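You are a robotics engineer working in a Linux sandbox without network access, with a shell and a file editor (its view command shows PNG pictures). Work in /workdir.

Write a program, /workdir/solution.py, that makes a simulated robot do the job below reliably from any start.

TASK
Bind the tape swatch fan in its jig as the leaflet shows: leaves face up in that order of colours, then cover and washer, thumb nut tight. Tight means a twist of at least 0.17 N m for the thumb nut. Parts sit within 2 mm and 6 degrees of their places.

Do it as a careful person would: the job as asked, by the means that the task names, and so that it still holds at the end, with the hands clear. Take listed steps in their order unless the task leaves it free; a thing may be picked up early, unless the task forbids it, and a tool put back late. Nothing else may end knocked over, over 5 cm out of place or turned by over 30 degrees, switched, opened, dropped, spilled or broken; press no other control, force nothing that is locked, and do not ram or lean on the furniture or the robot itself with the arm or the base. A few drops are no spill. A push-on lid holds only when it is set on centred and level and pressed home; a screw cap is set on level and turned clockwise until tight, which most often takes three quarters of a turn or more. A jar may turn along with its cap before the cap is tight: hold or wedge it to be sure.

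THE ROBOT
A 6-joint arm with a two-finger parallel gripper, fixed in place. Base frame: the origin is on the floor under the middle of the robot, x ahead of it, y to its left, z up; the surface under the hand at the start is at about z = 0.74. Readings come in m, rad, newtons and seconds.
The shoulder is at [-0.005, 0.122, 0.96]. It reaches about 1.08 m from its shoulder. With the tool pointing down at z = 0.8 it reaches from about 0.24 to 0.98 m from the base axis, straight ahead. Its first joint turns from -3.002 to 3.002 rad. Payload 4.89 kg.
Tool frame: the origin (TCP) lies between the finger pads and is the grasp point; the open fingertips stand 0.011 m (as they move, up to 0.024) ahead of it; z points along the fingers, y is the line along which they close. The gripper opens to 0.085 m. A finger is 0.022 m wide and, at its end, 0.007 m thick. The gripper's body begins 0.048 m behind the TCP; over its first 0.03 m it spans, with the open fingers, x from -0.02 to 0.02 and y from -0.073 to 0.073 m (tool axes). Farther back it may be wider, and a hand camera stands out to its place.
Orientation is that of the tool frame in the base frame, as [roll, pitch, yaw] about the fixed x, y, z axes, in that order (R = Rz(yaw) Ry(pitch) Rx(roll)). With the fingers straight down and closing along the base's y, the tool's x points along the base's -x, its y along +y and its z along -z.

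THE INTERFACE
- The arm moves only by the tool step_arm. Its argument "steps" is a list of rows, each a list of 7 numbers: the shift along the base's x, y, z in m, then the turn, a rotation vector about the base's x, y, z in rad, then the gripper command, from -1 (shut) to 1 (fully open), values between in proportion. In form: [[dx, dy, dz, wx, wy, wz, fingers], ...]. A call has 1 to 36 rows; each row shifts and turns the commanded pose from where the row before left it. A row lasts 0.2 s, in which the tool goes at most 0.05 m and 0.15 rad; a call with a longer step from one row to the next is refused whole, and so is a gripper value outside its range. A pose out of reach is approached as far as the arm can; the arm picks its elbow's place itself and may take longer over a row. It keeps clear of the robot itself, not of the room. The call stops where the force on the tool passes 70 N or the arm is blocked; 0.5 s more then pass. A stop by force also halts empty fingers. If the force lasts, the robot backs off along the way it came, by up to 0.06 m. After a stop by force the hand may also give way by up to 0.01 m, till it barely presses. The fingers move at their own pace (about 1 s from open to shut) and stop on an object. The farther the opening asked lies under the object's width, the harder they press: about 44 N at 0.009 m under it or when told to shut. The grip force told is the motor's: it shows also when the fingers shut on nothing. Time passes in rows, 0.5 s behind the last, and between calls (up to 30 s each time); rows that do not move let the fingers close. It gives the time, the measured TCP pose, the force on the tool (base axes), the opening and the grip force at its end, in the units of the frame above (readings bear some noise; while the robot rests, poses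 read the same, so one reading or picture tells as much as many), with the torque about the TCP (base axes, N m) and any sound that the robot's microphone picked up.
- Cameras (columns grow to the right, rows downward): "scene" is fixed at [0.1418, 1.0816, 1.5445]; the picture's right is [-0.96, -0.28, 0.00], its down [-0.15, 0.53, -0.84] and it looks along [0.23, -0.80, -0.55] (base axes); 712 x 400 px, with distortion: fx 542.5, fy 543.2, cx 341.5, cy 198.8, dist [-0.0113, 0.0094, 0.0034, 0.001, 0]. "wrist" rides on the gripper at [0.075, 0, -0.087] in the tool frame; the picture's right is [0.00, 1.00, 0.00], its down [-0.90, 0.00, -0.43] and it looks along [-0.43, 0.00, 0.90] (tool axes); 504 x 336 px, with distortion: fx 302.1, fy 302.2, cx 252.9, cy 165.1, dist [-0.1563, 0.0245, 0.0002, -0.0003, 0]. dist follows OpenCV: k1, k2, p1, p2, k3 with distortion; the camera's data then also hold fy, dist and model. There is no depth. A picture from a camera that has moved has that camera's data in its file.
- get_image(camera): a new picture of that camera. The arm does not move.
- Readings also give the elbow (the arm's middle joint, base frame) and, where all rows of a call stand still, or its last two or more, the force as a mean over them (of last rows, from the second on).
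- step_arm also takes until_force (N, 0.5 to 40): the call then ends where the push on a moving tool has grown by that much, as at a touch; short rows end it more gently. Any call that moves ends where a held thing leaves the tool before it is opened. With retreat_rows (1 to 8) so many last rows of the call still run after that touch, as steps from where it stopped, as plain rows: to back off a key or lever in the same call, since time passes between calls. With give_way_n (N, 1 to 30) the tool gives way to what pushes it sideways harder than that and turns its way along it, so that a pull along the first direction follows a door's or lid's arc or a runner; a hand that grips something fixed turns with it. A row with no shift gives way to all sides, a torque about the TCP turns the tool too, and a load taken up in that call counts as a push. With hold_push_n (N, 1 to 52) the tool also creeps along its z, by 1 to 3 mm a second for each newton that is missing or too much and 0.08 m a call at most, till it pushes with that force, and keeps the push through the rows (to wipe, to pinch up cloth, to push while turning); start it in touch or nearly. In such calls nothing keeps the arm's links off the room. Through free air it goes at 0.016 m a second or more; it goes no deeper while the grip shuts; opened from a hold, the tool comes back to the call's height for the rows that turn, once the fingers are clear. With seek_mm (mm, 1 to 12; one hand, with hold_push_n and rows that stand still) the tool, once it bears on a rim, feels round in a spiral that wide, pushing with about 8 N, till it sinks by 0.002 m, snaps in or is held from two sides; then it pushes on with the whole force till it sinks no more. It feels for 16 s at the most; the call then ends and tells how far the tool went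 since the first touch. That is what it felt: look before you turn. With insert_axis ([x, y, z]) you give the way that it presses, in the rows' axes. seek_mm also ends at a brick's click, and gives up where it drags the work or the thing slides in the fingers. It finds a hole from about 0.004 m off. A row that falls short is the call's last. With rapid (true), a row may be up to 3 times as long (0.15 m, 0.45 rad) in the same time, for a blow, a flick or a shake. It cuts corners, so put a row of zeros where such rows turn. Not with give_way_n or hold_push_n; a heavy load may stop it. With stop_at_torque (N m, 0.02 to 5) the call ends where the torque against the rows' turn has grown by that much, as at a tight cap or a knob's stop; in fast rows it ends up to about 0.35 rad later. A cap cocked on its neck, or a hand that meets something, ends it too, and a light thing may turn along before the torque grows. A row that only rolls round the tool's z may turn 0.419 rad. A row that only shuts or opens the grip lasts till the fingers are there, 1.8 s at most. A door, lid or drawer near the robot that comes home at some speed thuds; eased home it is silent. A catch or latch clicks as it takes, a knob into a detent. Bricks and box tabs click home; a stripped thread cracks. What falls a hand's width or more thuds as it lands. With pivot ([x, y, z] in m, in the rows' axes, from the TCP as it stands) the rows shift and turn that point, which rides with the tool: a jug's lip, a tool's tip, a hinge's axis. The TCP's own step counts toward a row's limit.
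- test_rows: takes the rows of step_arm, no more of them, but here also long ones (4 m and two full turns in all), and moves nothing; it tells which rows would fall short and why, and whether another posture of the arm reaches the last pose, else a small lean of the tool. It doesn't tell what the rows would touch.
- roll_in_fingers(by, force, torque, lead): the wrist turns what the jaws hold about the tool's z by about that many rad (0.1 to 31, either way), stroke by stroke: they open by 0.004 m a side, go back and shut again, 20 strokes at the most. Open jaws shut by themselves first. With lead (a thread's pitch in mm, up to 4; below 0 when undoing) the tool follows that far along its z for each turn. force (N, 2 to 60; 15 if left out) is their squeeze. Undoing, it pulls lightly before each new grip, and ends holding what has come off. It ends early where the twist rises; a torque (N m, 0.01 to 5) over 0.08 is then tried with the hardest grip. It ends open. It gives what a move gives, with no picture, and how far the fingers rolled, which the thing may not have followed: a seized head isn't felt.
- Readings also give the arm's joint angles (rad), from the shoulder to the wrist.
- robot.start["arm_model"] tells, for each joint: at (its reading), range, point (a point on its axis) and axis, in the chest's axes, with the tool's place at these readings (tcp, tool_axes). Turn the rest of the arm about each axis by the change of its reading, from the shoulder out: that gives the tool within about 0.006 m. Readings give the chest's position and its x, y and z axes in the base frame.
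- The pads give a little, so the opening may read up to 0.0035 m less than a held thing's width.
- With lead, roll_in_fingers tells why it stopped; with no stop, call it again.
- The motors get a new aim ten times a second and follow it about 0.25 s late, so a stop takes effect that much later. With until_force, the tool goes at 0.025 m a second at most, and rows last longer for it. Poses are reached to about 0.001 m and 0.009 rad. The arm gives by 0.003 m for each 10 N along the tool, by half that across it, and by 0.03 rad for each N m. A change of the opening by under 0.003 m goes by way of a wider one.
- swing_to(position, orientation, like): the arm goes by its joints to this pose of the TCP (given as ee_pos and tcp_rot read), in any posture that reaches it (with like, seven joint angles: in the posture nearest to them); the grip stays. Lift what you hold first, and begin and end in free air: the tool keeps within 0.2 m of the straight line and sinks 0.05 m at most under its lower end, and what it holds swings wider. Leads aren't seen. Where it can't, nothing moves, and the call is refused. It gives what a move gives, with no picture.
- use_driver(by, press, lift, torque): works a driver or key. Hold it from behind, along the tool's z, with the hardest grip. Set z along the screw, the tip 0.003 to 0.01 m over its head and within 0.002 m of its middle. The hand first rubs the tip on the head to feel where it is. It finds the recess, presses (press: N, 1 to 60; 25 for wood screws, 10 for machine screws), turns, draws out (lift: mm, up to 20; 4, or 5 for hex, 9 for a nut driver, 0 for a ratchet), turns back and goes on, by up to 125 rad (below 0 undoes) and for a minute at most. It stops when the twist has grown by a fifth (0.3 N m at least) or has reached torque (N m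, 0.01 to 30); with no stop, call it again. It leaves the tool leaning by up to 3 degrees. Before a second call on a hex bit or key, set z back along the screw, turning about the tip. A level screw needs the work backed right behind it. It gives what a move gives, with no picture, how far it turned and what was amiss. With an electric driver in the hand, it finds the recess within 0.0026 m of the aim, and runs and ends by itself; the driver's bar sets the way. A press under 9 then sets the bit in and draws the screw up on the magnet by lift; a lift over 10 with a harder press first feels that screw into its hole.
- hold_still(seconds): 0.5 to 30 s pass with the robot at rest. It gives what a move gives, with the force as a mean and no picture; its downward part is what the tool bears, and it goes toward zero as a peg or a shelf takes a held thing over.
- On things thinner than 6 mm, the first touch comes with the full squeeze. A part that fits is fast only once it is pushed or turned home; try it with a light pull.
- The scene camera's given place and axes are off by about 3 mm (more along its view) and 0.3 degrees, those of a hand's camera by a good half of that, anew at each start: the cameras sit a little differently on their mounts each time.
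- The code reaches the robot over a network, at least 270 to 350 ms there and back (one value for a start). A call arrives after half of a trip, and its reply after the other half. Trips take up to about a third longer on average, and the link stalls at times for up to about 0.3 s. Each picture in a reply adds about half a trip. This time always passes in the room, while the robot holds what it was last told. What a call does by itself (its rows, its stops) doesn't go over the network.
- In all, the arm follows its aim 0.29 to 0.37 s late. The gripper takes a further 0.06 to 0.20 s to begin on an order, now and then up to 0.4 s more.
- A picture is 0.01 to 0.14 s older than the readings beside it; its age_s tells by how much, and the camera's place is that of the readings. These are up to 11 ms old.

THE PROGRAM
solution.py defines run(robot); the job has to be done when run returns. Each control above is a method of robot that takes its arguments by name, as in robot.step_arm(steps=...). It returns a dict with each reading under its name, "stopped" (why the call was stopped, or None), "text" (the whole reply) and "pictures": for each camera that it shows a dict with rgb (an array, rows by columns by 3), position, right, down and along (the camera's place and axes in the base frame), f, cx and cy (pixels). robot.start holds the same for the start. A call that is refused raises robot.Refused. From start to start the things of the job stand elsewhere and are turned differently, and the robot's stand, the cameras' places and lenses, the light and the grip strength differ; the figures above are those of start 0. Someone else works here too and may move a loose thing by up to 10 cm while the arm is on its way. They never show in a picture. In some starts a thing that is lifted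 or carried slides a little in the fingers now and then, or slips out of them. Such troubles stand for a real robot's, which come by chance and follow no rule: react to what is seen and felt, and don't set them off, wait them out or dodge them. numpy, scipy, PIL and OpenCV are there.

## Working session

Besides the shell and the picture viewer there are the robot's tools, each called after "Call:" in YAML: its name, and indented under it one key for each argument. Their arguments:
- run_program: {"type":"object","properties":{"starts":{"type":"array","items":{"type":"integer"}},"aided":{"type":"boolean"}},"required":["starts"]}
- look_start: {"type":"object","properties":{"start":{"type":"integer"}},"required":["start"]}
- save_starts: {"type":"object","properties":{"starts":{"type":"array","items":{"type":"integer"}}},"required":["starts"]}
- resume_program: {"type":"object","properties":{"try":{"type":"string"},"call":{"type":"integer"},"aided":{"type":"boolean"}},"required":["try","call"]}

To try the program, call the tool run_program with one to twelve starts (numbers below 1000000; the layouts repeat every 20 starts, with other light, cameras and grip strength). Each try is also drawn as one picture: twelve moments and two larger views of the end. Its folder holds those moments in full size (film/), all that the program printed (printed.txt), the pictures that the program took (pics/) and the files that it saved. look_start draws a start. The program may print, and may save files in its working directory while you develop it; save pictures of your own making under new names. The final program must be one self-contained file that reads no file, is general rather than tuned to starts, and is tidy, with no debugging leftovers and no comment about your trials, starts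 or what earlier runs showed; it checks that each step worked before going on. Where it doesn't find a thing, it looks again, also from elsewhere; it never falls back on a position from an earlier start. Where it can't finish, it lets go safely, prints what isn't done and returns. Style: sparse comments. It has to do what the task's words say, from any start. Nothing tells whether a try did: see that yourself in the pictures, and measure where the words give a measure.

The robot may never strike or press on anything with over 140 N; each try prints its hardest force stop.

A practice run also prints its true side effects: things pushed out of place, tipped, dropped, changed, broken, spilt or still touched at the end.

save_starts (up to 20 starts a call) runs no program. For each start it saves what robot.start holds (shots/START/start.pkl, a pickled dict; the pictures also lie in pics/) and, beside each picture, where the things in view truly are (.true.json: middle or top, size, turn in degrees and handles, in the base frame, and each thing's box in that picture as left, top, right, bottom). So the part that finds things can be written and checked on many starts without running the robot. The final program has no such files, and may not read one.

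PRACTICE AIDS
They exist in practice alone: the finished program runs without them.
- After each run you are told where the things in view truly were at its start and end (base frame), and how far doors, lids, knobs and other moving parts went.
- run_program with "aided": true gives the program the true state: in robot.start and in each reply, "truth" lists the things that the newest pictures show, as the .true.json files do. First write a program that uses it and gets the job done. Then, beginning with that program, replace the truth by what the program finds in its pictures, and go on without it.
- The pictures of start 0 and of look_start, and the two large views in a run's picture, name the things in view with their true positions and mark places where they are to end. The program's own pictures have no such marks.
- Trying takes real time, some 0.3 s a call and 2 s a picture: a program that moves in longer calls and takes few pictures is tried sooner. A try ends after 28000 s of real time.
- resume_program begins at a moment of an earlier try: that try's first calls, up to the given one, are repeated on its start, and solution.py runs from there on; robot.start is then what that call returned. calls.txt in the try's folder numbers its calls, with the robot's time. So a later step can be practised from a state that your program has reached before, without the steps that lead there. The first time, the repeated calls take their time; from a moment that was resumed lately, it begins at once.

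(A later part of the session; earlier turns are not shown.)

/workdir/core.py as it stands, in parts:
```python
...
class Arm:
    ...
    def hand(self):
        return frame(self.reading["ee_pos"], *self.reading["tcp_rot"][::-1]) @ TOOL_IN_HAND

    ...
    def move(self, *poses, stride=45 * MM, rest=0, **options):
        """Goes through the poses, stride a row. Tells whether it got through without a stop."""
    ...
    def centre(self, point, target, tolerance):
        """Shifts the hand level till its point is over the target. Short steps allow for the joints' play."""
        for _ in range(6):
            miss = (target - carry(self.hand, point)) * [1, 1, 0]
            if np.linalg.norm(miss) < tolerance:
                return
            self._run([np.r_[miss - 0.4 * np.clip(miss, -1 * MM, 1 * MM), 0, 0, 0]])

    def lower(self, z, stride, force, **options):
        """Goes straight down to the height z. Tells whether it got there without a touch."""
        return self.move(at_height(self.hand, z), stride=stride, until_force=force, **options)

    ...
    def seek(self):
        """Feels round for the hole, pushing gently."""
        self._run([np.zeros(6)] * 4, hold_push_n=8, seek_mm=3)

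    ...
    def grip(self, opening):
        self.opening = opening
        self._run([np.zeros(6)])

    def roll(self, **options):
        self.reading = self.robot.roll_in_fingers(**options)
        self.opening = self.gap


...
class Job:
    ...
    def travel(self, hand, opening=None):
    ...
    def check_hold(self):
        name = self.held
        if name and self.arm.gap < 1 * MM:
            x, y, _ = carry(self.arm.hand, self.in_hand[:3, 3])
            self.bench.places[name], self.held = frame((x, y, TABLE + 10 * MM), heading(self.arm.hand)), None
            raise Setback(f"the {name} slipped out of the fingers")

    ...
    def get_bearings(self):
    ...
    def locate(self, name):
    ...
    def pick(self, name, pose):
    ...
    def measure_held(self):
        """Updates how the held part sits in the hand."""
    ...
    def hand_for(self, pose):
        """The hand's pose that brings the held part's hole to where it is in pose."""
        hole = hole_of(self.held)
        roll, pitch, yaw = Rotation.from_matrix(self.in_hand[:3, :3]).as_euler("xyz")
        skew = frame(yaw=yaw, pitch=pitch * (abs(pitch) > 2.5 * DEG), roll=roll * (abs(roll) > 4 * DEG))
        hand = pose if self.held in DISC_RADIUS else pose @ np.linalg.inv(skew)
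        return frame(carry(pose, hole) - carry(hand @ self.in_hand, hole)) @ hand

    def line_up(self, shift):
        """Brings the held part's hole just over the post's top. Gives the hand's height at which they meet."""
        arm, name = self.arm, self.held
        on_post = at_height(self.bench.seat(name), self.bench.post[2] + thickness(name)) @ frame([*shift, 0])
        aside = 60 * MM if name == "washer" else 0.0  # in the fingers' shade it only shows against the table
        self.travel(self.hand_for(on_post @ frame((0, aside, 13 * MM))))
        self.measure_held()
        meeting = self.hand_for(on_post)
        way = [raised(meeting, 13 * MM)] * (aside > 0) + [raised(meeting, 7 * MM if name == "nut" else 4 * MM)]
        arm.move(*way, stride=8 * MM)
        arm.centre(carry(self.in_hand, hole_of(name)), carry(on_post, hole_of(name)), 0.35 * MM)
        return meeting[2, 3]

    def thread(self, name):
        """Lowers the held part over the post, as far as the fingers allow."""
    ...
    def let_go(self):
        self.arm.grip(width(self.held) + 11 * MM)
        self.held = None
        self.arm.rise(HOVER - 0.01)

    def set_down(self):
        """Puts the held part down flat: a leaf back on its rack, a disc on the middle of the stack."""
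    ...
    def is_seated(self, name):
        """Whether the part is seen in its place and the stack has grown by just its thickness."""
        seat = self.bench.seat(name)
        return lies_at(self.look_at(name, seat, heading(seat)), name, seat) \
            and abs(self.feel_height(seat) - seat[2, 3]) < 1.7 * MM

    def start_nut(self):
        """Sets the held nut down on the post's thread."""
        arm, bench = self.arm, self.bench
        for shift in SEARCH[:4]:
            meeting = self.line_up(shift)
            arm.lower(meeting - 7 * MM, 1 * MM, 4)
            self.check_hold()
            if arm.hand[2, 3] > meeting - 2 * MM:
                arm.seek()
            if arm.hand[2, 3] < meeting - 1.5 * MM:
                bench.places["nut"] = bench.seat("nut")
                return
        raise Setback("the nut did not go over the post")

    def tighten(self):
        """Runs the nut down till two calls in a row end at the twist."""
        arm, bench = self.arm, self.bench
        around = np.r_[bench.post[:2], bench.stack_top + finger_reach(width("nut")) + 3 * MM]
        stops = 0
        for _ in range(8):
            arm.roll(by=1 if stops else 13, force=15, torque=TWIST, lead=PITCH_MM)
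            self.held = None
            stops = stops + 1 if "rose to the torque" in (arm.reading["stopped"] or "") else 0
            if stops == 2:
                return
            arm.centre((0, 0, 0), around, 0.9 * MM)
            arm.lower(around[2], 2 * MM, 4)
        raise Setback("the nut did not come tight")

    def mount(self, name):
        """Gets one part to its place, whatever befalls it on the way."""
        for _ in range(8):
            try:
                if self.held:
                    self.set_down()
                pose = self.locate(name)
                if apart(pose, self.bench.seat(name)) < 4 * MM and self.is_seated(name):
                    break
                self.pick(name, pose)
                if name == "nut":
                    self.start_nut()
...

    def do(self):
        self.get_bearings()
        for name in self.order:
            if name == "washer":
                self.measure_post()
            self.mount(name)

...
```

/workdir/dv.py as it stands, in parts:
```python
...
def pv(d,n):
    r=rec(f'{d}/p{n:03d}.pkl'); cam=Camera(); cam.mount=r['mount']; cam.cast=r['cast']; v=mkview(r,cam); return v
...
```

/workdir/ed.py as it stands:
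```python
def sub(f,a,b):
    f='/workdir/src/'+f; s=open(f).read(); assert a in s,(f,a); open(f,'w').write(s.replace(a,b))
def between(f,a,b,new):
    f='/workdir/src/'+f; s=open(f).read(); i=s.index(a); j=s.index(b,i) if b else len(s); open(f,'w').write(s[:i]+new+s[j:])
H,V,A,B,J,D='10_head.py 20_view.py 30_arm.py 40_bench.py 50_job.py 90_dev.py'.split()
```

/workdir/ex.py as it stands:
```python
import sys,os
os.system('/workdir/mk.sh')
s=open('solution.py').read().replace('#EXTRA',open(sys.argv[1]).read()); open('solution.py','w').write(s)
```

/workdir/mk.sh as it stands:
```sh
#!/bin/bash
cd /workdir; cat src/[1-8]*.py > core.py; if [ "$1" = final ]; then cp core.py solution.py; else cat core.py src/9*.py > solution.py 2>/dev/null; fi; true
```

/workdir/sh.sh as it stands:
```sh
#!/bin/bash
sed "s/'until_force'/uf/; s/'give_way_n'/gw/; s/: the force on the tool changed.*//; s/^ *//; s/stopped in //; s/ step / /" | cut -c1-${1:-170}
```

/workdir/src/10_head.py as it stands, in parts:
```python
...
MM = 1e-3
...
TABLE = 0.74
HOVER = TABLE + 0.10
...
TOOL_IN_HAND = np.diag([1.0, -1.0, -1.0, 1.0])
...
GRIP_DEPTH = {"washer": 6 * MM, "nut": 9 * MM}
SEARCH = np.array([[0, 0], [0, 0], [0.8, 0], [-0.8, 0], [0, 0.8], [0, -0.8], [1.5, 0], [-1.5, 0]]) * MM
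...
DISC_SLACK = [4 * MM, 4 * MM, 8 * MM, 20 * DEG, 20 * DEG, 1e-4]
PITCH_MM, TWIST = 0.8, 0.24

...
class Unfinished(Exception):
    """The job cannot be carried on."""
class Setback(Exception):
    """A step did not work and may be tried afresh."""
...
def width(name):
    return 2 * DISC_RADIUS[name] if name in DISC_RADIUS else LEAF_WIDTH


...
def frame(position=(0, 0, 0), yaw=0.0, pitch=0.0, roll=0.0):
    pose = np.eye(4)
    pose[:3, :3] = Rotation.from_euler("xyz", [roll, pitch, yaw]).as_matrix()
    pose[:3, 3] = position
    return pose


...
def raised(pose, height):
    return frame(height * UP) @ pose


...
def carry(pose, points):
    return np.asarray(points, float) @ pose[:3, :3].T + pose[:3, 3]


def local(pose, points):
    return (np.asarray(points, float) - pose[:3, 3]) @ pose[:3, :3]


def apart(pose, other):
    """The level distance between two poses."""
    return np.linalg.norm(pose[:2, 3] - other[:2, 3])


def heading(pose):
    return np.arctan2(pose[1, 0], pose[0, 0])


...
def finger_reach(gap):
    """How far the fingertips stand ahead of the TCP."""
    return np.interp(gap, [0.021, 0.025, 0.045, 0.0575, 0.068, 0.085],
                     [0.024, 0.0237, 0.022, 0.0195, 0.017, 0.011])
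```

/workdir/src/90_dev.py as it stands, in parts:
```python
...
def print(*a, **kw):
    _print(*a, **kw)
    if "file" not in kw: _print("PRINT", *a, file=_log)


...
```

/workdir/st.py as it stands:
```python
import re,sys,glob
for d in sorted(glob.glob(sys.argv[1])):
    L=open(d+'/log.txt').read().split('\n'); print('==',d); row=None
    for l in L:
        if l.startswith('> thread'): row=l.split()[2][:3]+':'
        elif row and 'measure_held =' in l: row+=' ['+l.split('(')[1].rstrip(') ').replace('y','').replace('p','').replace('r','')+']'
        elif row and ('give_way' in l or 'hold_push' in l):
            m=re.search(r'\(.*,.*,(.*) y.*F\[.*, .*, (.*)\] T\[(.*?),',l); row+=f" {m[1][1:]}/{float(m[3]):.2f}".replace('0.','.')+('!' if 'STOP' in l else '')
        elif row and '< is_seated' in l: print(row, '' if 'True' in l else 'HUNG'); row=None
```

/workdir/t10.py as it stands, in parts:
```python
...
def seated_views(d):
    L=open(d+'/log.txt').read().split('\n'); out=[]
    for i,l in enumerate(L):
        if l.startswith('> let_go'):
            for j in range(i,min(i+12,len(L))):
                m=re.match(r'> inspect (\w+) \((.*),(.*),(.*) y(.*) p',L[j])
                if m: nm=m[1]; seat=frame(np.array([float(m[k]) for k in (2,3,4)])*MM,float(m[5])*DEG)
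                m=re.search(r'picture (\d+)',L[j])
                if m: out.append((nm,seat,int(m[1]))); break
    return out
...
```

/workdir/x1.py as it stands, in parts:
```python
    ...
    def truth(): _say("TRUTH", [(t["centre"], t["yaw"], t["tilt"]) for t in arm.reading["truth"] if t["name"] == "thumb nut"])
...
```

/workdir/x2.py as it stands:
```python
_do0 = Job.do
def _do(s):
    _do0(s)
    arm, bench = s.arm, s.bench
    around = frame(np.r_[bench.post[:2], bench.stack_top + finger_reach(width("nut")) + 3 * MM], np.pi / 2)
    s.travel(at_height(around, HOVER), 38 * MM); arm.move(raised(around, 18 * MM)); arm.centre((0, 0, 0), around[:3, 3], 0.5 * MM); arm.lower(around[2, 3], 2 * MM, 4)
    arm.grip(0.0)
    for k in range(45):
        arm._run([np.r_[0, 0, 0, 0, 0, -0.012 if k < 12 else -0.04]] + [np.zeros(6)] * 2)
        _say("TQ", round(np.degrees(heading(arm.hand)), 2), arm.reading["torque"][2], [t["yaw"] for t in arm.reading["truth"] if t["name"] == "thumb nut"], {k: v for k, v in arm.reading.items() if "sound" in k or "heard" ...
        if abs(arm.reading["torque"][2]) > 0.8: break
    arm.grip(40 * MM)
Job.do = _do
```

Call:
run_program:
  starts: [32,33,27,28]
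  aided: true

```text
start 32: the program ran to its end; ended at 1022 s after 486 calls; force stops 0; side effects: none; picture: runs/019_start32/film.png
truly, at the start (base frame, m): swatch leaf middle [0.599, -0.38, 0.753], turned -92.0 degrees; swatch leaf middle [0.442, 0.037, 0.753], turned -82.0 degrees; swatch leaf middle [0.672, -0.377, 0.753], turned -88.0 degrees; swatch leaf middle [0.514, 0.049, 0.753], turned -84.0 degrees; swatch leaf middle [0.38, -0.38, 0.753], turned -90.0 degrees; swatch leaf middle [0.586, 0.062, 0.753], turned -80.0 degrees; swatch leaf middle [0.453, -0.377, 0.753], turned -92.0 degrees; swatch leaf middle [0.369, 0.033, 0.753], turned -82.0 degrees; swatch leaf middle [0.526, -0.383, 0.753], turned -88.0 degrees; front cover middle [0.659, 0.066, 0.754], turned -82.0 degrees; nylon washer middle [0.439, -0.132, 0.763], turned 99.0 degrees; thumb nut middle [0.396, -0.511, 0.746], turned 4.0 degrees; peg block middle [0.444, -0.163, 0.753], turned -81.0 degrees; back board middle [0.558, -0.145, 0.772], turned -90.0 degrees; drying rest middle [0.515, 0.044, 0.746], turned -82.0 degrees; drying rest middle [0.526, -0.385, 0.746], turned -90.0 degrees
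truly, at the end (base frame, m): swatch leaf middle [0.558, -0.145, 0.756], turned -90.0 degrees; swatch leaf middle [0.558, -0.145, 0.759], turned -89.0 degrees; swatch leaf middle [0.558, -0.145, 0.762], turned -89.0 degrees; swatch leaf middle [0.558, -0.145, 0.765], turned -89.0 degrees; swatch leaf middle [0.558, -0.145, 0.768], turned -89.0 degrees; swatch leaf middle [0.558, -0.145, 0.771], turned -89.0 degrees; swatch leaf middle [0.558, -0.145, 0.774], turned -89.0 degrees; swatch leaf middle [0.558, -0.145, 0.777], turned -89.0 degrees; swatch leaf middle [0.558, -0.145, 0.78], turned -89.0 degrees; front cover middle [0.558, -0.145, 0.784], turned -89.0 degrees; thumb nut middle [0.558, -0.091, 0.794], turned -18.0 degrees; back board middle [0.558, -0.145, 0.772], turned -90.0 degrees; peg block middle [0.444, -0.163, 0.753], turned -81.0 degrees; drying rest middle [0.515, 0.044, 0.746], turned -82.0 degrees; leaflet middle [0.82, -0.169, 0.873], turned -88.0 degrees; drying rest middle [0.526, -0.385, 0.746], turned -90.0 degrees
The swatch fan is bound.
clock 1022.1 real 1707 calls 486 pictures 70

start 33: the program ran to its end; ended at 884 s after 412 calls; force stops 0; side effects: none; picture: runs/019_start33/film.png
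truly, at the start (base frame, m): swatch leaf middle [0.699, -0.43, 0.753], turned -92.0 degrees; swatch leaf middle [0.554, -0.008, 0.753], turned -72.0 degrees; swatch leaf middle [0.772, -0.427, 0.753], turned -88.0 degrees; swatch leaf middle [0.622, 0.018, 0.753], turned -74.0 degrees; swatch leaf middle [0.48, -0.43, 0.753], turned -90.0 degrees; swatch leaf middle [0.691, 0.044, 0.753], turned -70.0 degrees; swatch leaf middle [0.553, -0.427, 0.753], turned -92.0 degrees; swatch leaf middle [0.483, -0.025, 0.753], turned -72.0 degrees; swatch leaf middle [0.626, -0.433, 0.753], turned -88.0 degrees; front cover middle [0.762, 0.061, 0.754], turned -72.0 degrees; nylon washer middle [0.525, -0.185, 0.763], turned 69.0 degrees; thumb nut middle [0.437, -0.411, 0.746], turned -88.0 degrees; drying rest middle [0.624, 0.013, 0.746], turned -72.0 degrees
truly, at the end (base frame, m): swatch leaf middle [0.658, -0.195, 0.756], turned -90.0 degrees; swatch leaf middle [0.658, -0.195, 0.759], turned -90.0 degrees; swatch leaf middle [0.658, -0.195, 0.762], turned -90.0 degrees; swatch leaf middle [0.658, -0.195, 0.765], turned -90.0 degrees; swatch leaf middle [0.658, -0.195, 0.768], turned -90.0 degrees; swatch leaf middle [0.658, -0.195, 0.771], turned -90.0 degrees; swatch leaf middle [0.658, -0.195, 0.774], turned -90.0 degrees; swatch leaf middle [0.658, -0.195, 0.777], turned -90.0 degrees; swatch leaf middle [0.658, -0.195, 0.78], turned -90.0 degrees; front cover middle [0.658, -0.195, 0.784], turned -90.0 degrees; thumb nut middle [0.659, -0.141, 0.794], turned -91.0 degrees; back board middle [0.658, -0.195, 0.772], turned -91.0 degrees; drying rest middle [0.624, 0.013, 0.746], turned -72.0 degrees; peg block middle [0.514, -0.215, 0.753], turned -111.0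 degrees; leaflet middle [0.923, -0.205, 0.873], turned -91.0 degrees; drying rest middle [0.626, -0.435, 0.746], turned -90.0 degrees
The swatch fan is bound.
clock 883.6 real 1568 calls 412 pictures 54

start 27: the program ran to its end; ended at 1041 s after 449 calls; force stops 0; side effects: none; picture: runs/019_start27/film.png
truly, at the start (base frame, m): swatch leaf middle [0.532, -0.33, 0.753], turned -108.0 degrees; swatch leaf middle [0.393, 0.214, 0.753], turned -85.0 degrees; swatch leaf middle [0.603, -0.347, 0.753], turned -104.0 degrees; swatch leaf middle [0.465, 0.223, 0.753], turned -87.0 degrees; swatch leaf middle [0.321, -0.27, 0.753], turned -106.0 degrees; swatch leaf middle [0.538, 0.232, 0.753], turned -83.0 degrees; swatch leaf middle [0.392, -0.287, 0.753], turned -108.0 degrees; swatch leaf middle [0.319, 0.214, 0.753], turned -85.0 degrees; swatch leaf middle [0.461, -0.313, 0.753], turned -104.0 degrees; front cover middle [0.611, 0.232, 0.754], turned -85.0 degrees; nylon washer middle [0.341, 0.024, 0.763], turned 92.0 degrees; thumb nut middle [0.622, -0.107, 0.746], turned 110.0 degrees; drying rest middle [0.465, 0.218, 0.746], turned -85.0 degrees; peg block middle [0.342, -0.008, 0.753], turned -88.0 degrees; back board middle [0.508, -0.045, 0.772], turned -90.0 degrees
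truly, at the end (base frame, m): swatch leaf middle [0.509, -0.044, 0.756], turned -90.0 degrees; swatch leaf middle [0.508, -0.045, 0.759], turned -90.0 degrees; swatch leaf middle [0.508, -0.044, 0.762], turned -90.0 degrees; swatch leaf middle [0.509, -0.045, 0.765], turned -90.0 degrees; swatch leaf middle [0.508, -0.045, 0.768], turned -90.0 degrees; swatch leaf middle [0.508, -0.045, 0.771], turned -90.0 degrees; swatch leaf middle [0.508, -0.045, 0.774], turned -90.0 degrees; swatch leaf middle [0.508, -0.045, 0.777], turned -90.0 degrees; swatch leaf middle [0.508, -0.045, 0.78], turned -90.0 degrees; front cover middle [0.508, -0.045, 0.784], turned -90.0 degrees; thumb nut middle [0.508, 0.009, 0.794], turned 11.0 degrees; back board middle [0.508, -0.045, 0.772], turned -90.0 degrees; peg block middle [0.342, -0.008, 0.753], turned -88.0 degrees; drying rest middle [0.465, 0.218, 0.746], turned -85.0 degrees; leaflet middle [0.777, -0.038, 0.873], turned -89.0 degrees; drying rest middle [0.46, -0.315, 0.746], turned -106.0 degrees
Trying again: the nut slipped out of the fingers.
Trying again: the nut slipped out of the fingers.
The swatch fan is bound.
clock 1040.8 real 1999 calls 449 pictures 60

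start 28: the program ran to its end; ended at 959 s after 431 calls; force stops 0; side effects: none; picture: runs/019_start28/film.png
truly, at the start (base frame, m): swatch leaf middle [0.631, -0.411, 0.753], turned -96.0 degrees; swatch leaf middle [0.489, 0.057, 0.753], turned -90.0 degrees; swatch leaf middle [0.704, -0.413, 0.753], turned -92.0 degrees; swatch leaf middle [0.562, 0.06, 0.753], turned -92.0 degrees; swatch leaf middle [0.412, -0.396, 0.753], turned -94.0 degrees; swatch leaf middle [0.635, 0.062, 0.753], turned -88.0 degrees; swatch leaf middle [0.485, -0.398, 0.753], turned -96.0 degrees; swatch leaf middle [0.416, 0.064, 0.753], turned -90.0 degrees; swatch leaf middle [0.558, -0.409, 0.753], turned -92.0 degrees; front cover middle [0.708, 0.056, 0.754], turned -90.0 degrees; nylon washer middle [0.497, -0.094, 0.763], turned 63.0 degrees; thumb nut middle [0.735, -0.242, 0.746], turned -88.0 degrees; drying rest middle [0.562, 0.055, 0.746], turned -90.0 degrees; peg block middle [0.483, -0.123, 0.753], turned -117.0 degrees; back board middle [0.608, -0.195, 0.772], turned -90.0 degrees; leaflet middle [0.867, -0.171, 0.873], turned -90.0 degrees
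truly, at the end (base frame, m): swatch leaf middle [0.608, -0.195, 0.756], turned -90.0 degrees; swatch leaf middle [0.607, -0.195, 0.759], turned -90.0 degrees; swatch leaf middle [0.608, -0.195, 0.762], turned -90.0 degrees; swatch leaf middle [0.608, -0.195, 0.765], turned -90.0 degrees; swatch leaf middle [0.608, -0.195, 0.768], turned -90.0 degrees; swatch leaf middle [0.608, -0.195, 0.771], turned -90.0 degrees; swatch leaf middle [0.608, -0.195, 0.774], turned -90.0 degrees; swatch leaf middle [0.608, -0.195, 0.777], turned -90.0 degrees; swatch leaf middle [0.608, -0.195, 0.78], turned -90.0 degrees; front cover middle [0.608, -0.195, 0.784], turned -90.0 degrees; thumb nut middle [0.608, -0.141, 0.794], turned -164.0 degrees; back board middle [0.608, -0.195, 0.772], turned -90.0 degrees; peg block middle [0.483, -0.123, 0.753], turned -117.0 degrees; drying rest middle [0.562, 0.055, 0.746], turned -90.0 degrees; leaflet middle [0.867, -0.171, 0.873], turned -90.0 degrees; drying rest middle [0.558, -0.411, 0.746], turned -94.0 degrees
The swatch fan is bound.
clock 958.4 real 1704 calls 431 pictures 55
```

```bash
cd /workdir; for s in 32 33 27 28; do echo == $s; grep "roll n0" runs/019_start$s/log.txt | tail -3 | sed 's/.*gap//' | ./sh.sh 220; grep "^TQ" runs/019_start$s/log.txt | awk '{printf "%s/%s/%s%s ", $2,$3,$4,($5=="{}"?"":$5$6$7)}'; echo; done; grep -B24 -A12 "nut slipped" runs/019_start27/log.txt | grep -v "picture\|n1  " | ./sh.sh 140 | head -70
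```

```text
== 32
37.8  {'fingers rolled': 13.003, 'strokes': 5}
37.2 STOP the twist at the wrist rose to the torque asked for {'fingers rolled': 11.746, 'strokes': 6}
37.2 STOP the twist at the wrist rose to the torque asked for {'fingers rolled': 0.017, 'strokes': 2}
89.09/0.02/[-18.0] 88.64/0.01/[-18.0] 88.12/-0.01/[-18.0] 87.09/-0.01/[-18.0] 86.57/0.01/[-18.0] 85.89/-0.01/[-18.0] 85.2/-0.02/[-18.0] 84.57/-0.01/[-18.0] 83.88/0.04/[-18.0] 83.19/0.0/[-18.0] 82.51/-0.02/[-18.0] 81.82/0.0/[-18.0] 79.41/-0.01/[-18.0] 77.01/-0.01/[-18.0] 74.77/-0.02/[-18.0] 72.65/-0.02/[-18.0] 70.3/0.01/[-18.0] 68.12/-0.02/[-18.0] 65.78/0.01/[-18.0] 63.6/0.01/[-18.0] 60.91/0.01/[-18.0] 58.73/0.02/[-18.0] 56.49/-0.01/[-18.0] 54.2/0.0/[-18.0] 51.8/0.0/[-18.0] 49.68/-0.03/[-18.0] 47.5/-0.02/[-18.0] 44.92/0.0/[-18.0] 42.86/0.01/[-18.0] 40.51/0.03/[-18.0] 38.27/-0.02/[-18.0] 35.58/0.04/[-18.0] 33.69/-0.02/[-18.0] 31.28/0.0/[-18.0] 28.99/-0.02/[-18.0] 26.81/-0.03/[-18.0] 24.64/-0.01/[-18.0] 21.89/0.01/[-18.0] 19.82/-0.01/[-18.0] 17.59/0.03/[-18.0] 15.18/0.02/[-18.0] 13.01/0.01/[-18.0] 10.71/-0.01/[-18.0] 8.48/0.01/[-18.0] 6.13/-0.02/[-18.0] 
== 33
37.5  {'fingers rolled': 13.003, 'strokes': 5}
37.5 STOP the twist at the wrist rose to the torque asked for {'fingers rolled': 11.746, 'strokes': 6}
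37.5 STOP the twist at the wrist rose to the torque asked for {'fingers rolled': 0.803, 'strokes': 2}
89.5/0.03/[-91.0] 89.04/0.03/[-91.0] 87.95/-0.01/[-91.0] 87.43/0.01/[-91.0] 86.92/-0.05/[-91.0] 85.89/-0.01/[-91.0] 85.43/0.03/[-91.0] 84.91/0.0/[-91.0] 83.71/-0.01/[-91.0] 83.19/0.01/[-91.0] 82.74/0.0/[-91.0] 82.1/0.0/[-91.0] 79.7/-0.02/[-91.0] 77.29/0.0/[-91.0] 75.0/-0.03/[-91.0] 72.99/0.04/[-91.0] 70.42/0.02/[-91.0] 68.41/-0.01/[-91.0] 65.72/0.0/[-91.0] 63.71/0.01/[-91.0] 61.48/-0.03/[-91.0] 58.79/0.04/[-91.0] 56.78/-0.02/[-91.0] 54.6/-0.03/[-91.0] 51.91/-0.01/[-91.0] 49.9/0.03/[-91.0] 47.67/-0.01/[-91.0] 45.09/-0.01/[-91.0] 43.09/-0.02/[-91.0] 40.91/-0.04/[-91.0] 38.5/0.02/[-91.0] 36.1/-0.02/[-91.0] 33.58/0.0/[-91.0] 31.4/0.0/[-91.0] 29.45/0.0/[-91.0] 27.1/-0.02/[-91.0] 24.69/0.04/[-91.0] 22.29/0.02/[-91.0] 20.0/-0.01/[-91.0] 17.7/0.0/[-91.0] 15.36/-0.02/[-91.0] 13.12/0.0/[-91.0] 10.89/0.04/[-91.0] 8.48/-0.04/[-91.0] 6.19/-0.01/[-91.0] 
== 27
37.7  {'fingers rolled': 13.003, 'strokes': 5}
37.7 STOP the twist at the wrist rose to the torque asked for {'fingers rolled': 11.921, 'strokes': 6}
37.7 STOP the twist at the wrist rose to the torque asked for {'fingers rolled': 0.017, 'strokes': 2}
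89.38/-0.02/[11.0] 88.92/0.03/[11.0] 88.01/0.02/[11.0] 87.49/0.0/[11.0] 86.4/-0.01/[11.0] 85.89/0.02/[11.0] 85.49/-0.02/[11.0] 84.4/0.01/[11.0] 83.88/-0.01/[11.0] 83.37/0.0/[11.0] 82.51/-0.03/[11.0] 81.99/0.0/[11.0] 79.47/0.01/[11.0] 77.52/0.01/[11.0] 74.89/0.01/[11.0] 72.77/0.0/[11.0] 70.3/0.0/[11.0] 68.18/-0.02/[11.0] 65.89/-0.03/[11.0] 63.37/0.0/[11.0] 61.42/0.01/[11.0] 58.9/0.01/[11.0] 56.61/0.0/[11.0] 54.49/0.0/[11.0] 51.91/-0.01/[11.0] 49.9/0.01/[11.0] 47.5/0.0/[11.0] 45.21/0.02/[11.0] 42.91/0.01/[11.0] 40.79/-0.02/[11.0] 38.27/-0.01/[11.0] 36.1/-0.01/[11.0] 33.92/0.02/[11.0] 31.4/0.0/[11.0] 29.22/0.01/[11.0] 26.93/0.02/[11.0] 24.52/0.04/[11.0] 22.17/0.01/[11.0] 20.11/-0.01/[11.0] 17.88/-0.01/[11.0] 15.41/0.02/[11.0] 13.12/0.01/[11.0] 10.83/0.0/[11.0] 8.48/-0.04/[11.0] 6.3/0.01/[11.0] 
== 28
38.2  {'fingers rolled': 13.003, 'strokes': 5}
37.4 STOP the twist at the wrist rose to the torque asked for {'fingers rolled': 12.636, 'strokes': 6}
37.4 STOP the twist at the wrist rose to the torque asked for {'fingers rolled': 0.785, 'strokes': 2}
89.32/-0.03/[-164.0] 88.81/-0.04/[-164.0] 87.89/-0.02/[-164.0] 87.43/0.03/[-164.0] 86.52/0.0/[-164.0] 86.0/0.04/[-164.0] 85.49/0.0/[-164.0] 84.4/-0.04/[-164.0] 83.88/0.02/[-164.0] 83.37/-0.01/[-164.0] 82.39/0.01/[-164.0] 81.93/-0.01/[-164.0] 79.7/0.01/[-164.0] 77.12/0.03/[-164.0] 75.0/0.02/[-164.0] 72.82/0.0/[-164.0] 70.13/-0.01/[-164.0] 68.12/0.0/[-164.0] 65.78/0.03/[-164.0] 63.48/0.0/[-164.0] 61.08/0.03/[-164.0] 59.13/-0.02/[-164.0] 56.49/0.01/[-164.0] 54.49/0.02/[-164.0] 52.31/0.02/[-164.0] 49.62/-0.01/[-164.0] 47.5/0.0/[-164.0] 45.44/0.0/[-164.0] 42.8/0.03/[-164.0] 40.57/0.04/[-164.0] 38.27/0.02/[-164.0] 36.1/0.01/[-164.0] 33.63/-0.02/[-164.0] 31.51/-0.02/[-164.0] 29.28/-0.04/[-164.0] 26.7/0.01/[-164.0] 24.69/0.02/[-164.0] 22.0/0.01/[-164.0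] 20.0/-0.01/[-164.0] 17.59/-0.02/[-164.0] 15.47/0.03/[-164.0] 12.89/-0.06/[-164.0] 10.89/-0.03/[-164.0] 8.71/-0.02/[-164.0] 6.02/0.02/[-164.0] 
> mount nut
> locate nut
> inspect nut (623.2,-107.3,749.0 y-0.4 p-3.0 r1.8)
#341 t658.7 n6  (622.2,-148.8,840.6 y90.0 p-0.2 r0.2) F[0.2, 0.0, 0.0] T[-0.03, -0.04, 0.02] gap84.9  
< fit_part view52 nut = [(622.9,-107.9,752.6 y-1.5 p-4.7 r-5.6), 0.8761] 
#343 t661.4 n3  (573.6,-148.3,842.1 y90.0 p-0.1 r0.1) F[-1.3, 0.1, -0.3] T[0.01, 0.01, -0.04] gap84.9  
< fit_disc nut 2 [(622.9,-107.7,753.3 y-1.0 p-5.6 r-5.8), 0.9349]
< inspect = (622.9,-107.7,753.3 y-1.0 p-5.6 r-5.8) 
< locate = (622.9,-107.7,753.3 y-1.0 p-5.6 r-5.8) 
> pick nut (622.9,-107.7,753.3 y-1.0 p-5.6 r-5.8)
> reach_around nut (622.9,-107.7,753.3 y-1.0 p-5.6 r-5.8) (623.4,-108.3,768.1 y90.0 p0.0 r0.0) 0.0384 False
#345 t664.9 n5  (621.6,-106.3,827.3 y90.0 p0.0 r0.1) F[0.3, 0.2, 0.5] T[0.06, 0.02, -0.01] gap37.8  
#346 t668.0 n10 {uf: 5} (625.4,-109.6,783.9 y90.0 p0.0 r0.1) F[0.0, 0.8, -0.1] T[-0.03, 0.0, 0.02] gap37.8  
#348 t672.6 n12 {uf: 4} (623.5,-109.7,767.7 y90.0 p0.0 r0.0) F[0.1, -0.2, -0.5] T[0.02, 0.02, 0.02] gap37.8  
< reach_around = True 
#350 t676.1 n3  (623.0,-109.4,777.5 y90.0 p0.0 r0.1) F[0.2, 0.3, -0.9] T[-0.02, -0.01, 0.0] gap24.5  
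#351 t677.9 n4  (623.0,-109.5,839.6 y89.9 p0.0 r0.1) F[0.3, 0.1, 1.1] T[0.0, 0.01, -0.01] gap2.2  
> start_nut
#352 t678.9 n11  (622.2,-109.2,838.9 y89.9 p0.0 r0.1) F[-0.3, 0.4, 0.3] T[-0.02, 0.0, 0.0] gap0.0 STOP row 1: the held thing left the tool; 
PRINT Trying again: the nut slipped out of the fingers.
> locate nut
> inspect nut (621.6,-107.2,750.0 y89.9 p0.0 r0.0)
#353 t681.5 n6  (622.9,-147.2,840.7 y89.9 p0.1 r0.3) F[0.3, 0.1, -0.5] T[-0.01, 0.02, 0.0] gap85.2  
< fit_part view54 nut = [(622.2,-107.6,749.7 y88.9 p9.2 r-11.8), 0.1094] 
< fit_part view54 nut = [(636.0,-112.8,753.7 y-1.6 p-6.8 r-5.4), 0.9668] 
< sightings nut [view54] = [[0.9656, (636.0,-112.8,753.7 y-1.6 p-6.8 r-5.4)]] 
< fit_part view54 nut = [(636.0,-112.8,753.8 y-1.7 p-7.4 r-5.6), 0.9641] 
#355 t686.3 n8  (606.5,-140.7,840.3 y45.1 p-0.1 r-0.2) F[0.1, 0.4, 0.5] T[-0.01, 0.02, -0.03] gap85.2  
< fit_part view55 nut = [(636.1,-113.1,750.5 y-3.9 p-0.8 r-6.9), 0.8349] 
#357 t689.0 n3  (571.4,-105.7,838.7 y45.1 p-0.1 r-0.2) F[0.3, 0.3, 0.5] T[-0.02, -0.01, 0.04] gap85.2  
< fit_disc nut 2 [(636.6,-112.9,753.2 y0.8 p1.1 r-3.8), 0.8930]
< inspect = (636.6,-112.9,753.2 y0.8 p1.1 r-3.8) 
< locate = (636.6,-112.9,753.2 y0.8 p1.1 r-3.8) 
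> pick nut (636.6,-112.9,753.2 y0.8 p1.1 r-3.8)
> reach_around nut (636.6,-112.9,753.2 y0.8 p1.1 r-3.8) (636.5,-113.3,767.9 y45.0 p0.0 r0.0) 0.0384 False
#359 t692.7 n5  (635.8,-113.2,831.6 y45.1 p0.0 r-0.1) F[0.8, 0.0, -0.1] T[-0.01, 0.0, 0.02] gap39.0  
#360 t695.8 n10 {uf: 5} (636.7,-114.0,781.4 y45.1 p0.0 r-0.1) F[0.3, 0.6, -0.2] T[0.03, -0.05, 0.0] gap39.0  
#361 t698.5 n9 {uf: 4} (637.2,-113.5,767.5 y45.1 p-0.1 r-0.1) F[-0.2, 0.0, 0.0] T[0.04, 0.0, 0.0] gap39.0  
< reach_around = True 
#363 t701.8 n3  (637.1,-113.4,777.4 y45.1 p-0.1 r-0.1) F[-0.3, -1.1, 0.0] T[-0.03, -0.01, 0.02] gap24.4  
#364 t703.6 n4  (638.3,-114.1,839.1 y45.1 p-0.1 r-0.2) F[-0.1, 0.1, 0.0] T[0.03, 0.0, -0.01] gap0.0  
PRINT Trying again: the nut slipped out of the fingers.
> locate nut
> inspect nut (637.7,-113.5,750.0 y45.1 p0.0 r0.0)
#365 t709.0 n21  (670.6,-132.1,840.5 y149.7 p0.1 r0.0) F[-0.2, 0.0, 0.5] T[0.02, 0.02, 0.03] gap84.9  
< fit_part view57 nut = [(640.2,-113.0,748.5 y42.9 p-11.7 r10.9), 0.1315] 
< fit_part view57 nut = [(643.6,-124.4,756.2 y-0.0 p-1.7 r-2.4), 1.0000] 
< sightings nut [view57] = [[0.9982, (643.6,-124.4,756.2 y-0.0 p-1.7 r-2.4)]] 
< fit_part view57 nut = [(643.5,-124.3,756.4 y-0.0 p-2.0 r-2.6), 1.0000] 
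#367 t713.6 n8  (646.8,-175.7,841.8 y149.7 p0.1 r0.0) F[0.2, -0.6, -0.2] T[-0.03, -0.03, 0.02] gap84.9  
< fit_disc nut 2 [(644.2,-125.2,754.3 y0.0 p-1.0 r1.3), 0.9176]
< inspect = (644.2,-125.2,754.3 y0.0 p-1.0 r1.3) 
```

```bash
cd /workdir && for s in 32 33 27 28; do grep -A2 "roll n0" runs/019_start$s/log.txt | grep TRUTH | tail -3 | tr -d '\n '; echo;  grep "roll n0" runs/019_start$s/log.txt | tail -2 | sed 's/{.by.*lead.: 0.8}//;s/gap.*//' | ./sh.sh;  grep -A22 "> start_nut" runs/019_start$s/log.txt | grep "measure_held =\|until_force\|seek" | ./sh.sh 110; done;  python3 st.py 'runs/019_*' | grep "==\|!\|HUNG\|was\|/.[12].* " | cut -c1-200
```

```text
TRUTH[([0.558,-0.091,0.795],-44.0,0)]TRUTH[([0.558,-0.091,0.794],-13.0,0)]TRUTH[([0.558,-0.091,0.794],-18.0,0)]
#421 t911.9 roll n0  (558.3,-91.0,814.6 y122.5 p-0.1 r-1.0) F[-0.1, -0.4, -0.7] T[-0.01, -0.03, -0.02] 
#424 t926.9 roll n0  (557.1,-91.1,813.9 y116.6 p-0.2 r-0.8) F[0.7, 0.2, 0.4] T[0.05, 0.0, 0.01] 
< measure_held = None (1.1,0.5,-14.4 y0.0 p3.0 r0.3)
#414 t742.4 n15 {uf: 4} (558.1,-91.4,821.3 y90.1 p0.0 r0.1) F[-0.7, -0.7, 0.6] T[0.01, 0.0, -0.02] gap24.8 STO
#417 t796.7 n4 {uf: 4} (557.5,-90.7,812.9 y65.1 p-0.8 r0.1) F[0.2, -0.2, 0.3] T[0.01, 0.0, 0.0] gap37.8  
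TRUTH[([0.658,-0.141,0.795],-124.0,0)]TRUTH[([0.658,-0.141,0.794],-90.0,0)]TRUTH[([0.659,-0.141,0.794],-91.0,0)]
#348 t773.4 roll n0  (658.5,-141.2,812.8 y131.6 p1.1 r-1.1) F[0.3, 0.5, -0.2] T[-0.04, 0.03, 0.01] 
#350 t790.4 roll n0  (658.1,-141.4,813.8 y100.8 p0.7 r-1.3) F[0.0, -0.3, -0.2] T[0.03, 0.03, -0.02] 
< measure_held = None (-0.2,-0.6,-15.0 y-0.0 p2.1 r-0.3)
#343 t610.3 n15 {uf: 4} (657.6,-141.1,821.1 y89.9 p-0.1 r0.1) F[-0.4, -0.4, 0.6] T[-0.02, -0.06, 0.03] gap24.1
#345 t663.3 n3 {uf: 4} (657.9,-140.9,814.1 y65.8 p-0.6 r-0.3) F[-0.1, 0.1, -0.3] T[0.0, 0.02, 0.01] gap37.5  
#347 t715.5 n1 {uf: 4} (657.9,-140.6,813.3 y41.0 p-1.0 r-0.7) F[0.7, 0.2, -0.2] T[0.03, 0.02, 0.02] gap37.5  
#349 t774.5 n1 {uf: 4} (658.5,-141.3,813.8 y131.6 p1.1 r-1.1) F[-0.6, 0.5, 0.6] T[0.01, -0.01, 0.02] gap37.5  
TRUTH[([0.509,0.009,0.796],-9.0,0)]TRUTH[([0.508,0.009,0.794],11.0,0)]TRUTH[([0.508,0.009,0.794],11.0,0)]
#388 t930.2 roll n0  (508.7,8.2,812.8 y114.4 p-0.5 r-0.5) F[1.4, -0.2, 0.4] T[0.01, -0.02, 0.04] 
#390 t944.2 roll n0  (508.5,8.3,813.7 y110.5 p-0.5 r-0.3) F[0.0, -0.7, -0.6] T[0.01, -0.02, 0.0] 
#360 t695.8 n10 {uf: 5} (636.7,-114.0,781.4 y45.1 p0.0 r-0.1) F[0.3, 0.6, -0.2] T[0.03, -0.05, 0.0] gap39.0  
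< measure_held = None (1.2,-0.5,-15.3 y-0.0 p3.5 r0.1)
#382 t743.7 n15 {uf: 4} (507.6,7.7,822.9 y89.8 p0.2 r-0.1) F[0.3, 0.1, 1.0] T[-0.02, -0.04, 0.02] gap25.0 STOP
#383 t761.3 n4 {'hold_push_n': 8, 'seek_mm': 3} (509.4,8.6,819.7 y85.3 p0.0 r0.6) F[-7.2, -0.7, 9.2] T[0.01, 0
#385 t816.3 n3 {uf: 4} (508.0,8.6,813.8 y60.8 p-0.3 r0.8) F[-0.1, -0.5, 0.6] T[0.0, 0.04, 0.02] gap37.7  
#387 t869.9 n1 {uf: 4} (508.9,8.8,814.1 y35.8 p-0.3 r-0.0) F[0.2, 0.8, 0.0] T[-0.03, 0.01, 0.0] gap37.7  
TRUTH[([0.608,-0.141,0.795],164.0,0)]TRUTH[([0.608,-0.141,0.794],-163.0,0)]TRUTH[([0.608,-0.141,0.794],-164.0,0)]
#370 t846.5 roll n0  (608.3,-140.4,813.4 y88.7 p-1.3 r-0.3) F[0.1, -0.7, -0.1] T[-0.01, 0.02, 0.02] 
#372 t864.8 roll n0  (608.4,-140.4,814.2 y57.9 p-1.2 r0.4) F[0.0, 0.5, 1.1] T[0.01, -0.02, 0.02] 
< measure_held = None (-0.2,-0.2,-16.6 y-0.0 p1.3 r-0.1)
#364 t676.4 n14 {uf: 4} (607.6,-140.9,823.5 y89.4 p0.1 r-0.1) F[0.1, -0.6, 0.4] T[-0.01, -0.02, -0.03] gap24.8
#366 t731.1 n4 {uf: 4} (607.7,-141.3,814.2 y64.6 p-0.1 r0.3) F[-0.5, -0.5, -0.6] T[0.03, -0.01, 0.0] gap38.2  
#369 t785.5 n1 {uf: 4} (608.3,-141.6,814.1 y40.1 p-0.4 r0.3) F[-1.1, -0.5, -0.6] T[0.0, -0.03, -0.03] gap38.2 
== runs/019_start27
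red: [-1.0,-0.6,-15.8 -0.1 0.1 -0.1] 07.9/.02 03.9/.05! 77.3/.01 
yel: [0.2,-0.6,-15.5 -0.1 -0.1 -0.2] 07.3/.00 03.8/.05! 83.5/.00 
blu: [0.6,-0.6,-15.5 -0.1 -0.0 -0.3] 07.6/-.01 03.5/.04! 92.3/.02 
pur: [-0.3,-0.6,-17.1 0.1 0.0 -0.1] 08.6/-.02 05.5/.01! 95.3/-.02 
pin: [0.7,-0.5,-15.5 0.3 -0.0 -0.3] 14.3/.00! [0.7,-0.3,-15.6 0.1 -0.3 -0.2] 07.6/.00 03.9/.04! 98.9/-.02 
bro: [-0.7,-0.6,-15.3 0.1 0.3 0.0] 07.3/-.02 04.7/.03! 01.7/-.02 
was: [0.1,-1.0,-18.8 -0.0 -3.8 0.8] 1.7/-.02 09.6/.02 
== runs/019_start28
ora: [0.2,-0.5,-15.6 -0.3 0.4 -0.2] 08.0/.01 06.5/.01! 03.9/-.01! 79.8/.02 
gre: [0.1,-0.3,-15.2 -0.3 0.4 -0.3] 07.8/-.01 03.6/.02! 86.0/.01 
blu: [-0.4,-0.5,-16.9 0.1 0.5 -0.1] 09.5/.00 04.9/.03! 93.0/.01 
pur: [0.5,-0.2,-15.3 -0.3 0.4 -0.1] 13.9/-.03! [0.5,-0.3,-15.2 -0.3 -1.2 -0.1] 06.6/.03 02.3/.01! 95.6/.01 
bro: [0.0,-0.1,-15.7 -0.3 0.2 0.2] 07.5/-.07 03.2/.01! 01.7/.00 
was: [-0.3,-0.1,-18.1 -0.0 -1.6 0.0] 11.1/.00 1.2/.00 
== runs/019_start32
red: [0.2,0.6,-14.5 0.2 0.4 0.6] 13.6/-.02! [0.8,0.8,-14.1 0.2 0.5 0.5] 06.7/.00 77.9/-.02 
blu: [-1.9,0.5,-17.1 0.0 0.2 0.8] 09.1/.01 05.8/-.01! 91.7/.00 
pin: [-1.9,0.5,-15.4 0.0 0.4 0.3] 07.2/.01 04.6/.05! 98.8/.03 
cov: [-0.8,0.6,-13.6 -0.1 0.2 -0.0] 06.8/.02 05.9/.02! 04.6/.00 
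was: [-0.4,0.3,-18.4 -0.0 -3.9 0.2] 17.8/-.01! [-0.5,0.5,-18.9 -0.0 -2.8 0.4] 1.9/.00 09.8/-.02 
== runs/019_start33
gre: [0.9,-1.0,-14.9 0.3 0.6 0.9] 08.5/-.02 03.1/.02! 86.8/-.02 
bro: [-0.8,-0.9,-15.9 -0.1 0.2 -0.1] 07.7/.00 04.8/.00! 02.1/.02 
was: [-0.2,-0.9,-19.4 -0.0 -4.2 0.1] 11.0/.01 11.1/.00 
```

```bash
cd /workdir && cat > t9.py <<'E'
from t10 import *
for d in sorted(glob.glob('runs/01[89]_*')):
    L=open(d+'/log.txt').read(); L=L[L.rindex('> start_nut'):]
    n=int(re.search(r'picture (\d+)',L)[1]); v=pv(d,n); h=v.tool@TOOL_IN_HAND
    ih=local(h,v.truth['nut']['centre'])*1e3; est=re.search(r'measure_held = None \((.*?) y',L)[1]
    m=re.search(r'until_force.: 4\} \((.*?) y',L); z=np.array(eval(m[1]))
    b=v.truth['board']['centre']
    print(d[-2:],'true top in hand',(ih+[0,0,6]).round(1),'est',est,'bottom at stop',round(z[2]+ih[2]-6,1),'xy',(z[:2]+[-ih[1],ih[0]]-np.array(b[:2])*1e3-[0,54.1]).round(1))
E
python3 t9.py
```

```text
25 true top in hand [ -1.4   0.2 -17.3] est -0.3,0.4,-16.5 bottom at stop 793.5 xy [-0.1  0.2]
30 true top in hand [ -0.5  -0.4 -17.2] est 0.4,1.0,-15.5 bottom at stop 793.3 xy [-0.5 -1.1]
31 true top in hand [  1.2  -0.4 -16.1] est 1.0,0.8,-15.7 bottom at stop 793.9 xy [1.  0.1]
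27 true top in hand [  0.8   0.2 -18. ] est 1.2,-0.5,-15.3 bottom at stop 792.9 xy [-0.6 -0.6]
28 true top in hand [  0.   -0.2 -18.1] est -0.2,-0.2,-16.6 bottom at stop 793.4 xy [-0.2  0. ]
32 true top in hand [  1.3  -0.4 -15.7] est 1.1,0.5,-14.4 bottom at stop 793.6 xy [ 0.5 -0.2]
33 true top in hand [  0.6   0.5 -15.2] est -0.2,-0.6,-15.0 bottom at stop 793.9 xy [-0.9  0.4]
```

```bash
cd /workdir && cat > e5.py <<'E'
from ed import *
sub(J,'7 * MM if name == "nut" else 4 * MM','8 * MM if name == "nut" else 4 * MM')
between(J,'    def start_nut','    def do(self)','''    def start_nut(self):
        """Sets the held nut down on the post's thread."""
        arm = self.arm
        for shift in SEARCH[:4]:
            meeting = self.line_up(shift)
            arm.lower(meeting - 7 * MM, 1 * MM, 4)
            self.check_hold()
            if arm.hand[2, 3] > meeting + 0.5 * MM:
                arm.seek()
            if arm.hand[2, 3] < meeting + 0.5 * MM:
                self.bench.places["nut"] = raised(self.bench.seat("nut"), THREAD_LENGTH)
                return
        raise Setback("the nut did not go over the post")

    def tighten(self):
        """Runs the nut down till two tries in a row end at the twist."""
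        arm, seat = self.arm, self.bench.seat("nut")
        around = raised(seat, finger_reach(width("nut")) - GRIP_DEPTH["nut"])
        self.travel(raised(around, 20 * MM), width("nut") + 13 * MM)
        stops = 0
        for _ in range(8):
            arm.centre((0, 0, 0), around[:3, 3], 0.9 * MM)
            arm.lower(around[2, 3], 2 * MM, 4)
            arm.roll(by=1 if stops else 13, force=15, torque=TWIST, lead=PITCH_MM)
            if arm.gap < width("nut"):
                raise Setback("the nut is not between the fingers")
            stops = stops + 1 if "rose to the torque" in (arm.reading["stopped"] or "") else 0
            if stops == 2:
                return
        raise Setback("the nut did not come tight")

    def advance(self, name):
        """Takes the part on from wherever it lies. Tells whether it is then in its place."""
        pose = self.locate(name)
        on_post = apart(pose, self.bench.seat(name)) < 4 * MM
        if name != "nut":
            if on_post and self.is_seated(name):
                return True
            self.pick(name, pose)
            self.thread(name)
            self.let_go()
        elif on_post:
            self.tighten()
        else:
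            self.pick(name, pose)
            self.start_nut()
            self.let_go()
            return False
        return self.is_seated(name)

    def mount(self, name):
        """Gets one part to its place, whatever befalls it on the way."""
        for _ in range(12):
            try:
                if self.held:
                    self.set_down()
                if self.advance(name):
                    self.bench.stack.append(name)
                    return
            except Setback as setback:
                print(f"Trying again: {setback}.")
        raise Unfinished(f"the {name} could not be put in its place")

''')
sub(H,'PITCH_MM, TWIST = 0.8, 0.24','THREAD_LENGTH, PITCH_MM, TWIST = 5 * MM, 0.8, 0.24')
E
python3 e5.py; sed -i 's/bench.stack_top + finger_reach/bench.stack_top - 12 * MM + finger_reach/' x2.py
cat > x3.py <<'E'
import os
def _do(s):
    arm, bench = s.arm, s.bench
    s.get_bearings(); rng = np.random.default_rng(int(arm.reading["ee_pos"][0] * 1e5))
    full = {"nut": "thumb nut", "washer": "nylon washer"}
    def truth(name):
        r = arm.robot.r.get_image(camera="scene")
        ts = [t for t in r["truth"] if t["name"] == full.get(name, "swatch leaf")]
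        if name not in full: ts = [t for t in ts if t["tilt"] > 1 or abs(t["centre"][2] - 0.753) > 0.001]
        return [(t["centre"], t["yaw"], t["tilt"]) for t in ts]
    for name in ("nut", "washer", "red"):
        for k in range(5):
            try:
                if s.held: s.set_down()
                pose = s.locate(name)
                s.pick(name, pose)
                s.travel(s.hand_for(raised(bench.seat(name), 0.065)) @ frame((0, 0.06, 0))); s.measure_held()
                goal = frame([bench.jig[0, 3] + rng.uniform(-0.12, 0.0), bench.jig[1, 3] + rng.uniform(-0.1, 0.15), HOVER - 0.005], np.pi / 2)
                s.travel(goal); arm.grip(width(name) + 10 * MM); arm.move(arm.hand, rest=10)
                x, y, _ = carry(arm.hand, s.in_hand[:3, 3]); bench.places[name], s.held = frame((x, y, TABLE + 10 * MM), heading(arm.hand)), None
                print("dropped", name, np.round([x, y], 3), "->", truth(name))
            except Setback as e: print("setback", e)
            except Unfinished as e: print("LOST", e); break
Job.do = _do
E
python3 ex.py x3.py; python3 -c "import solution" && rm -f log.txt
```

```text
(no output)
```

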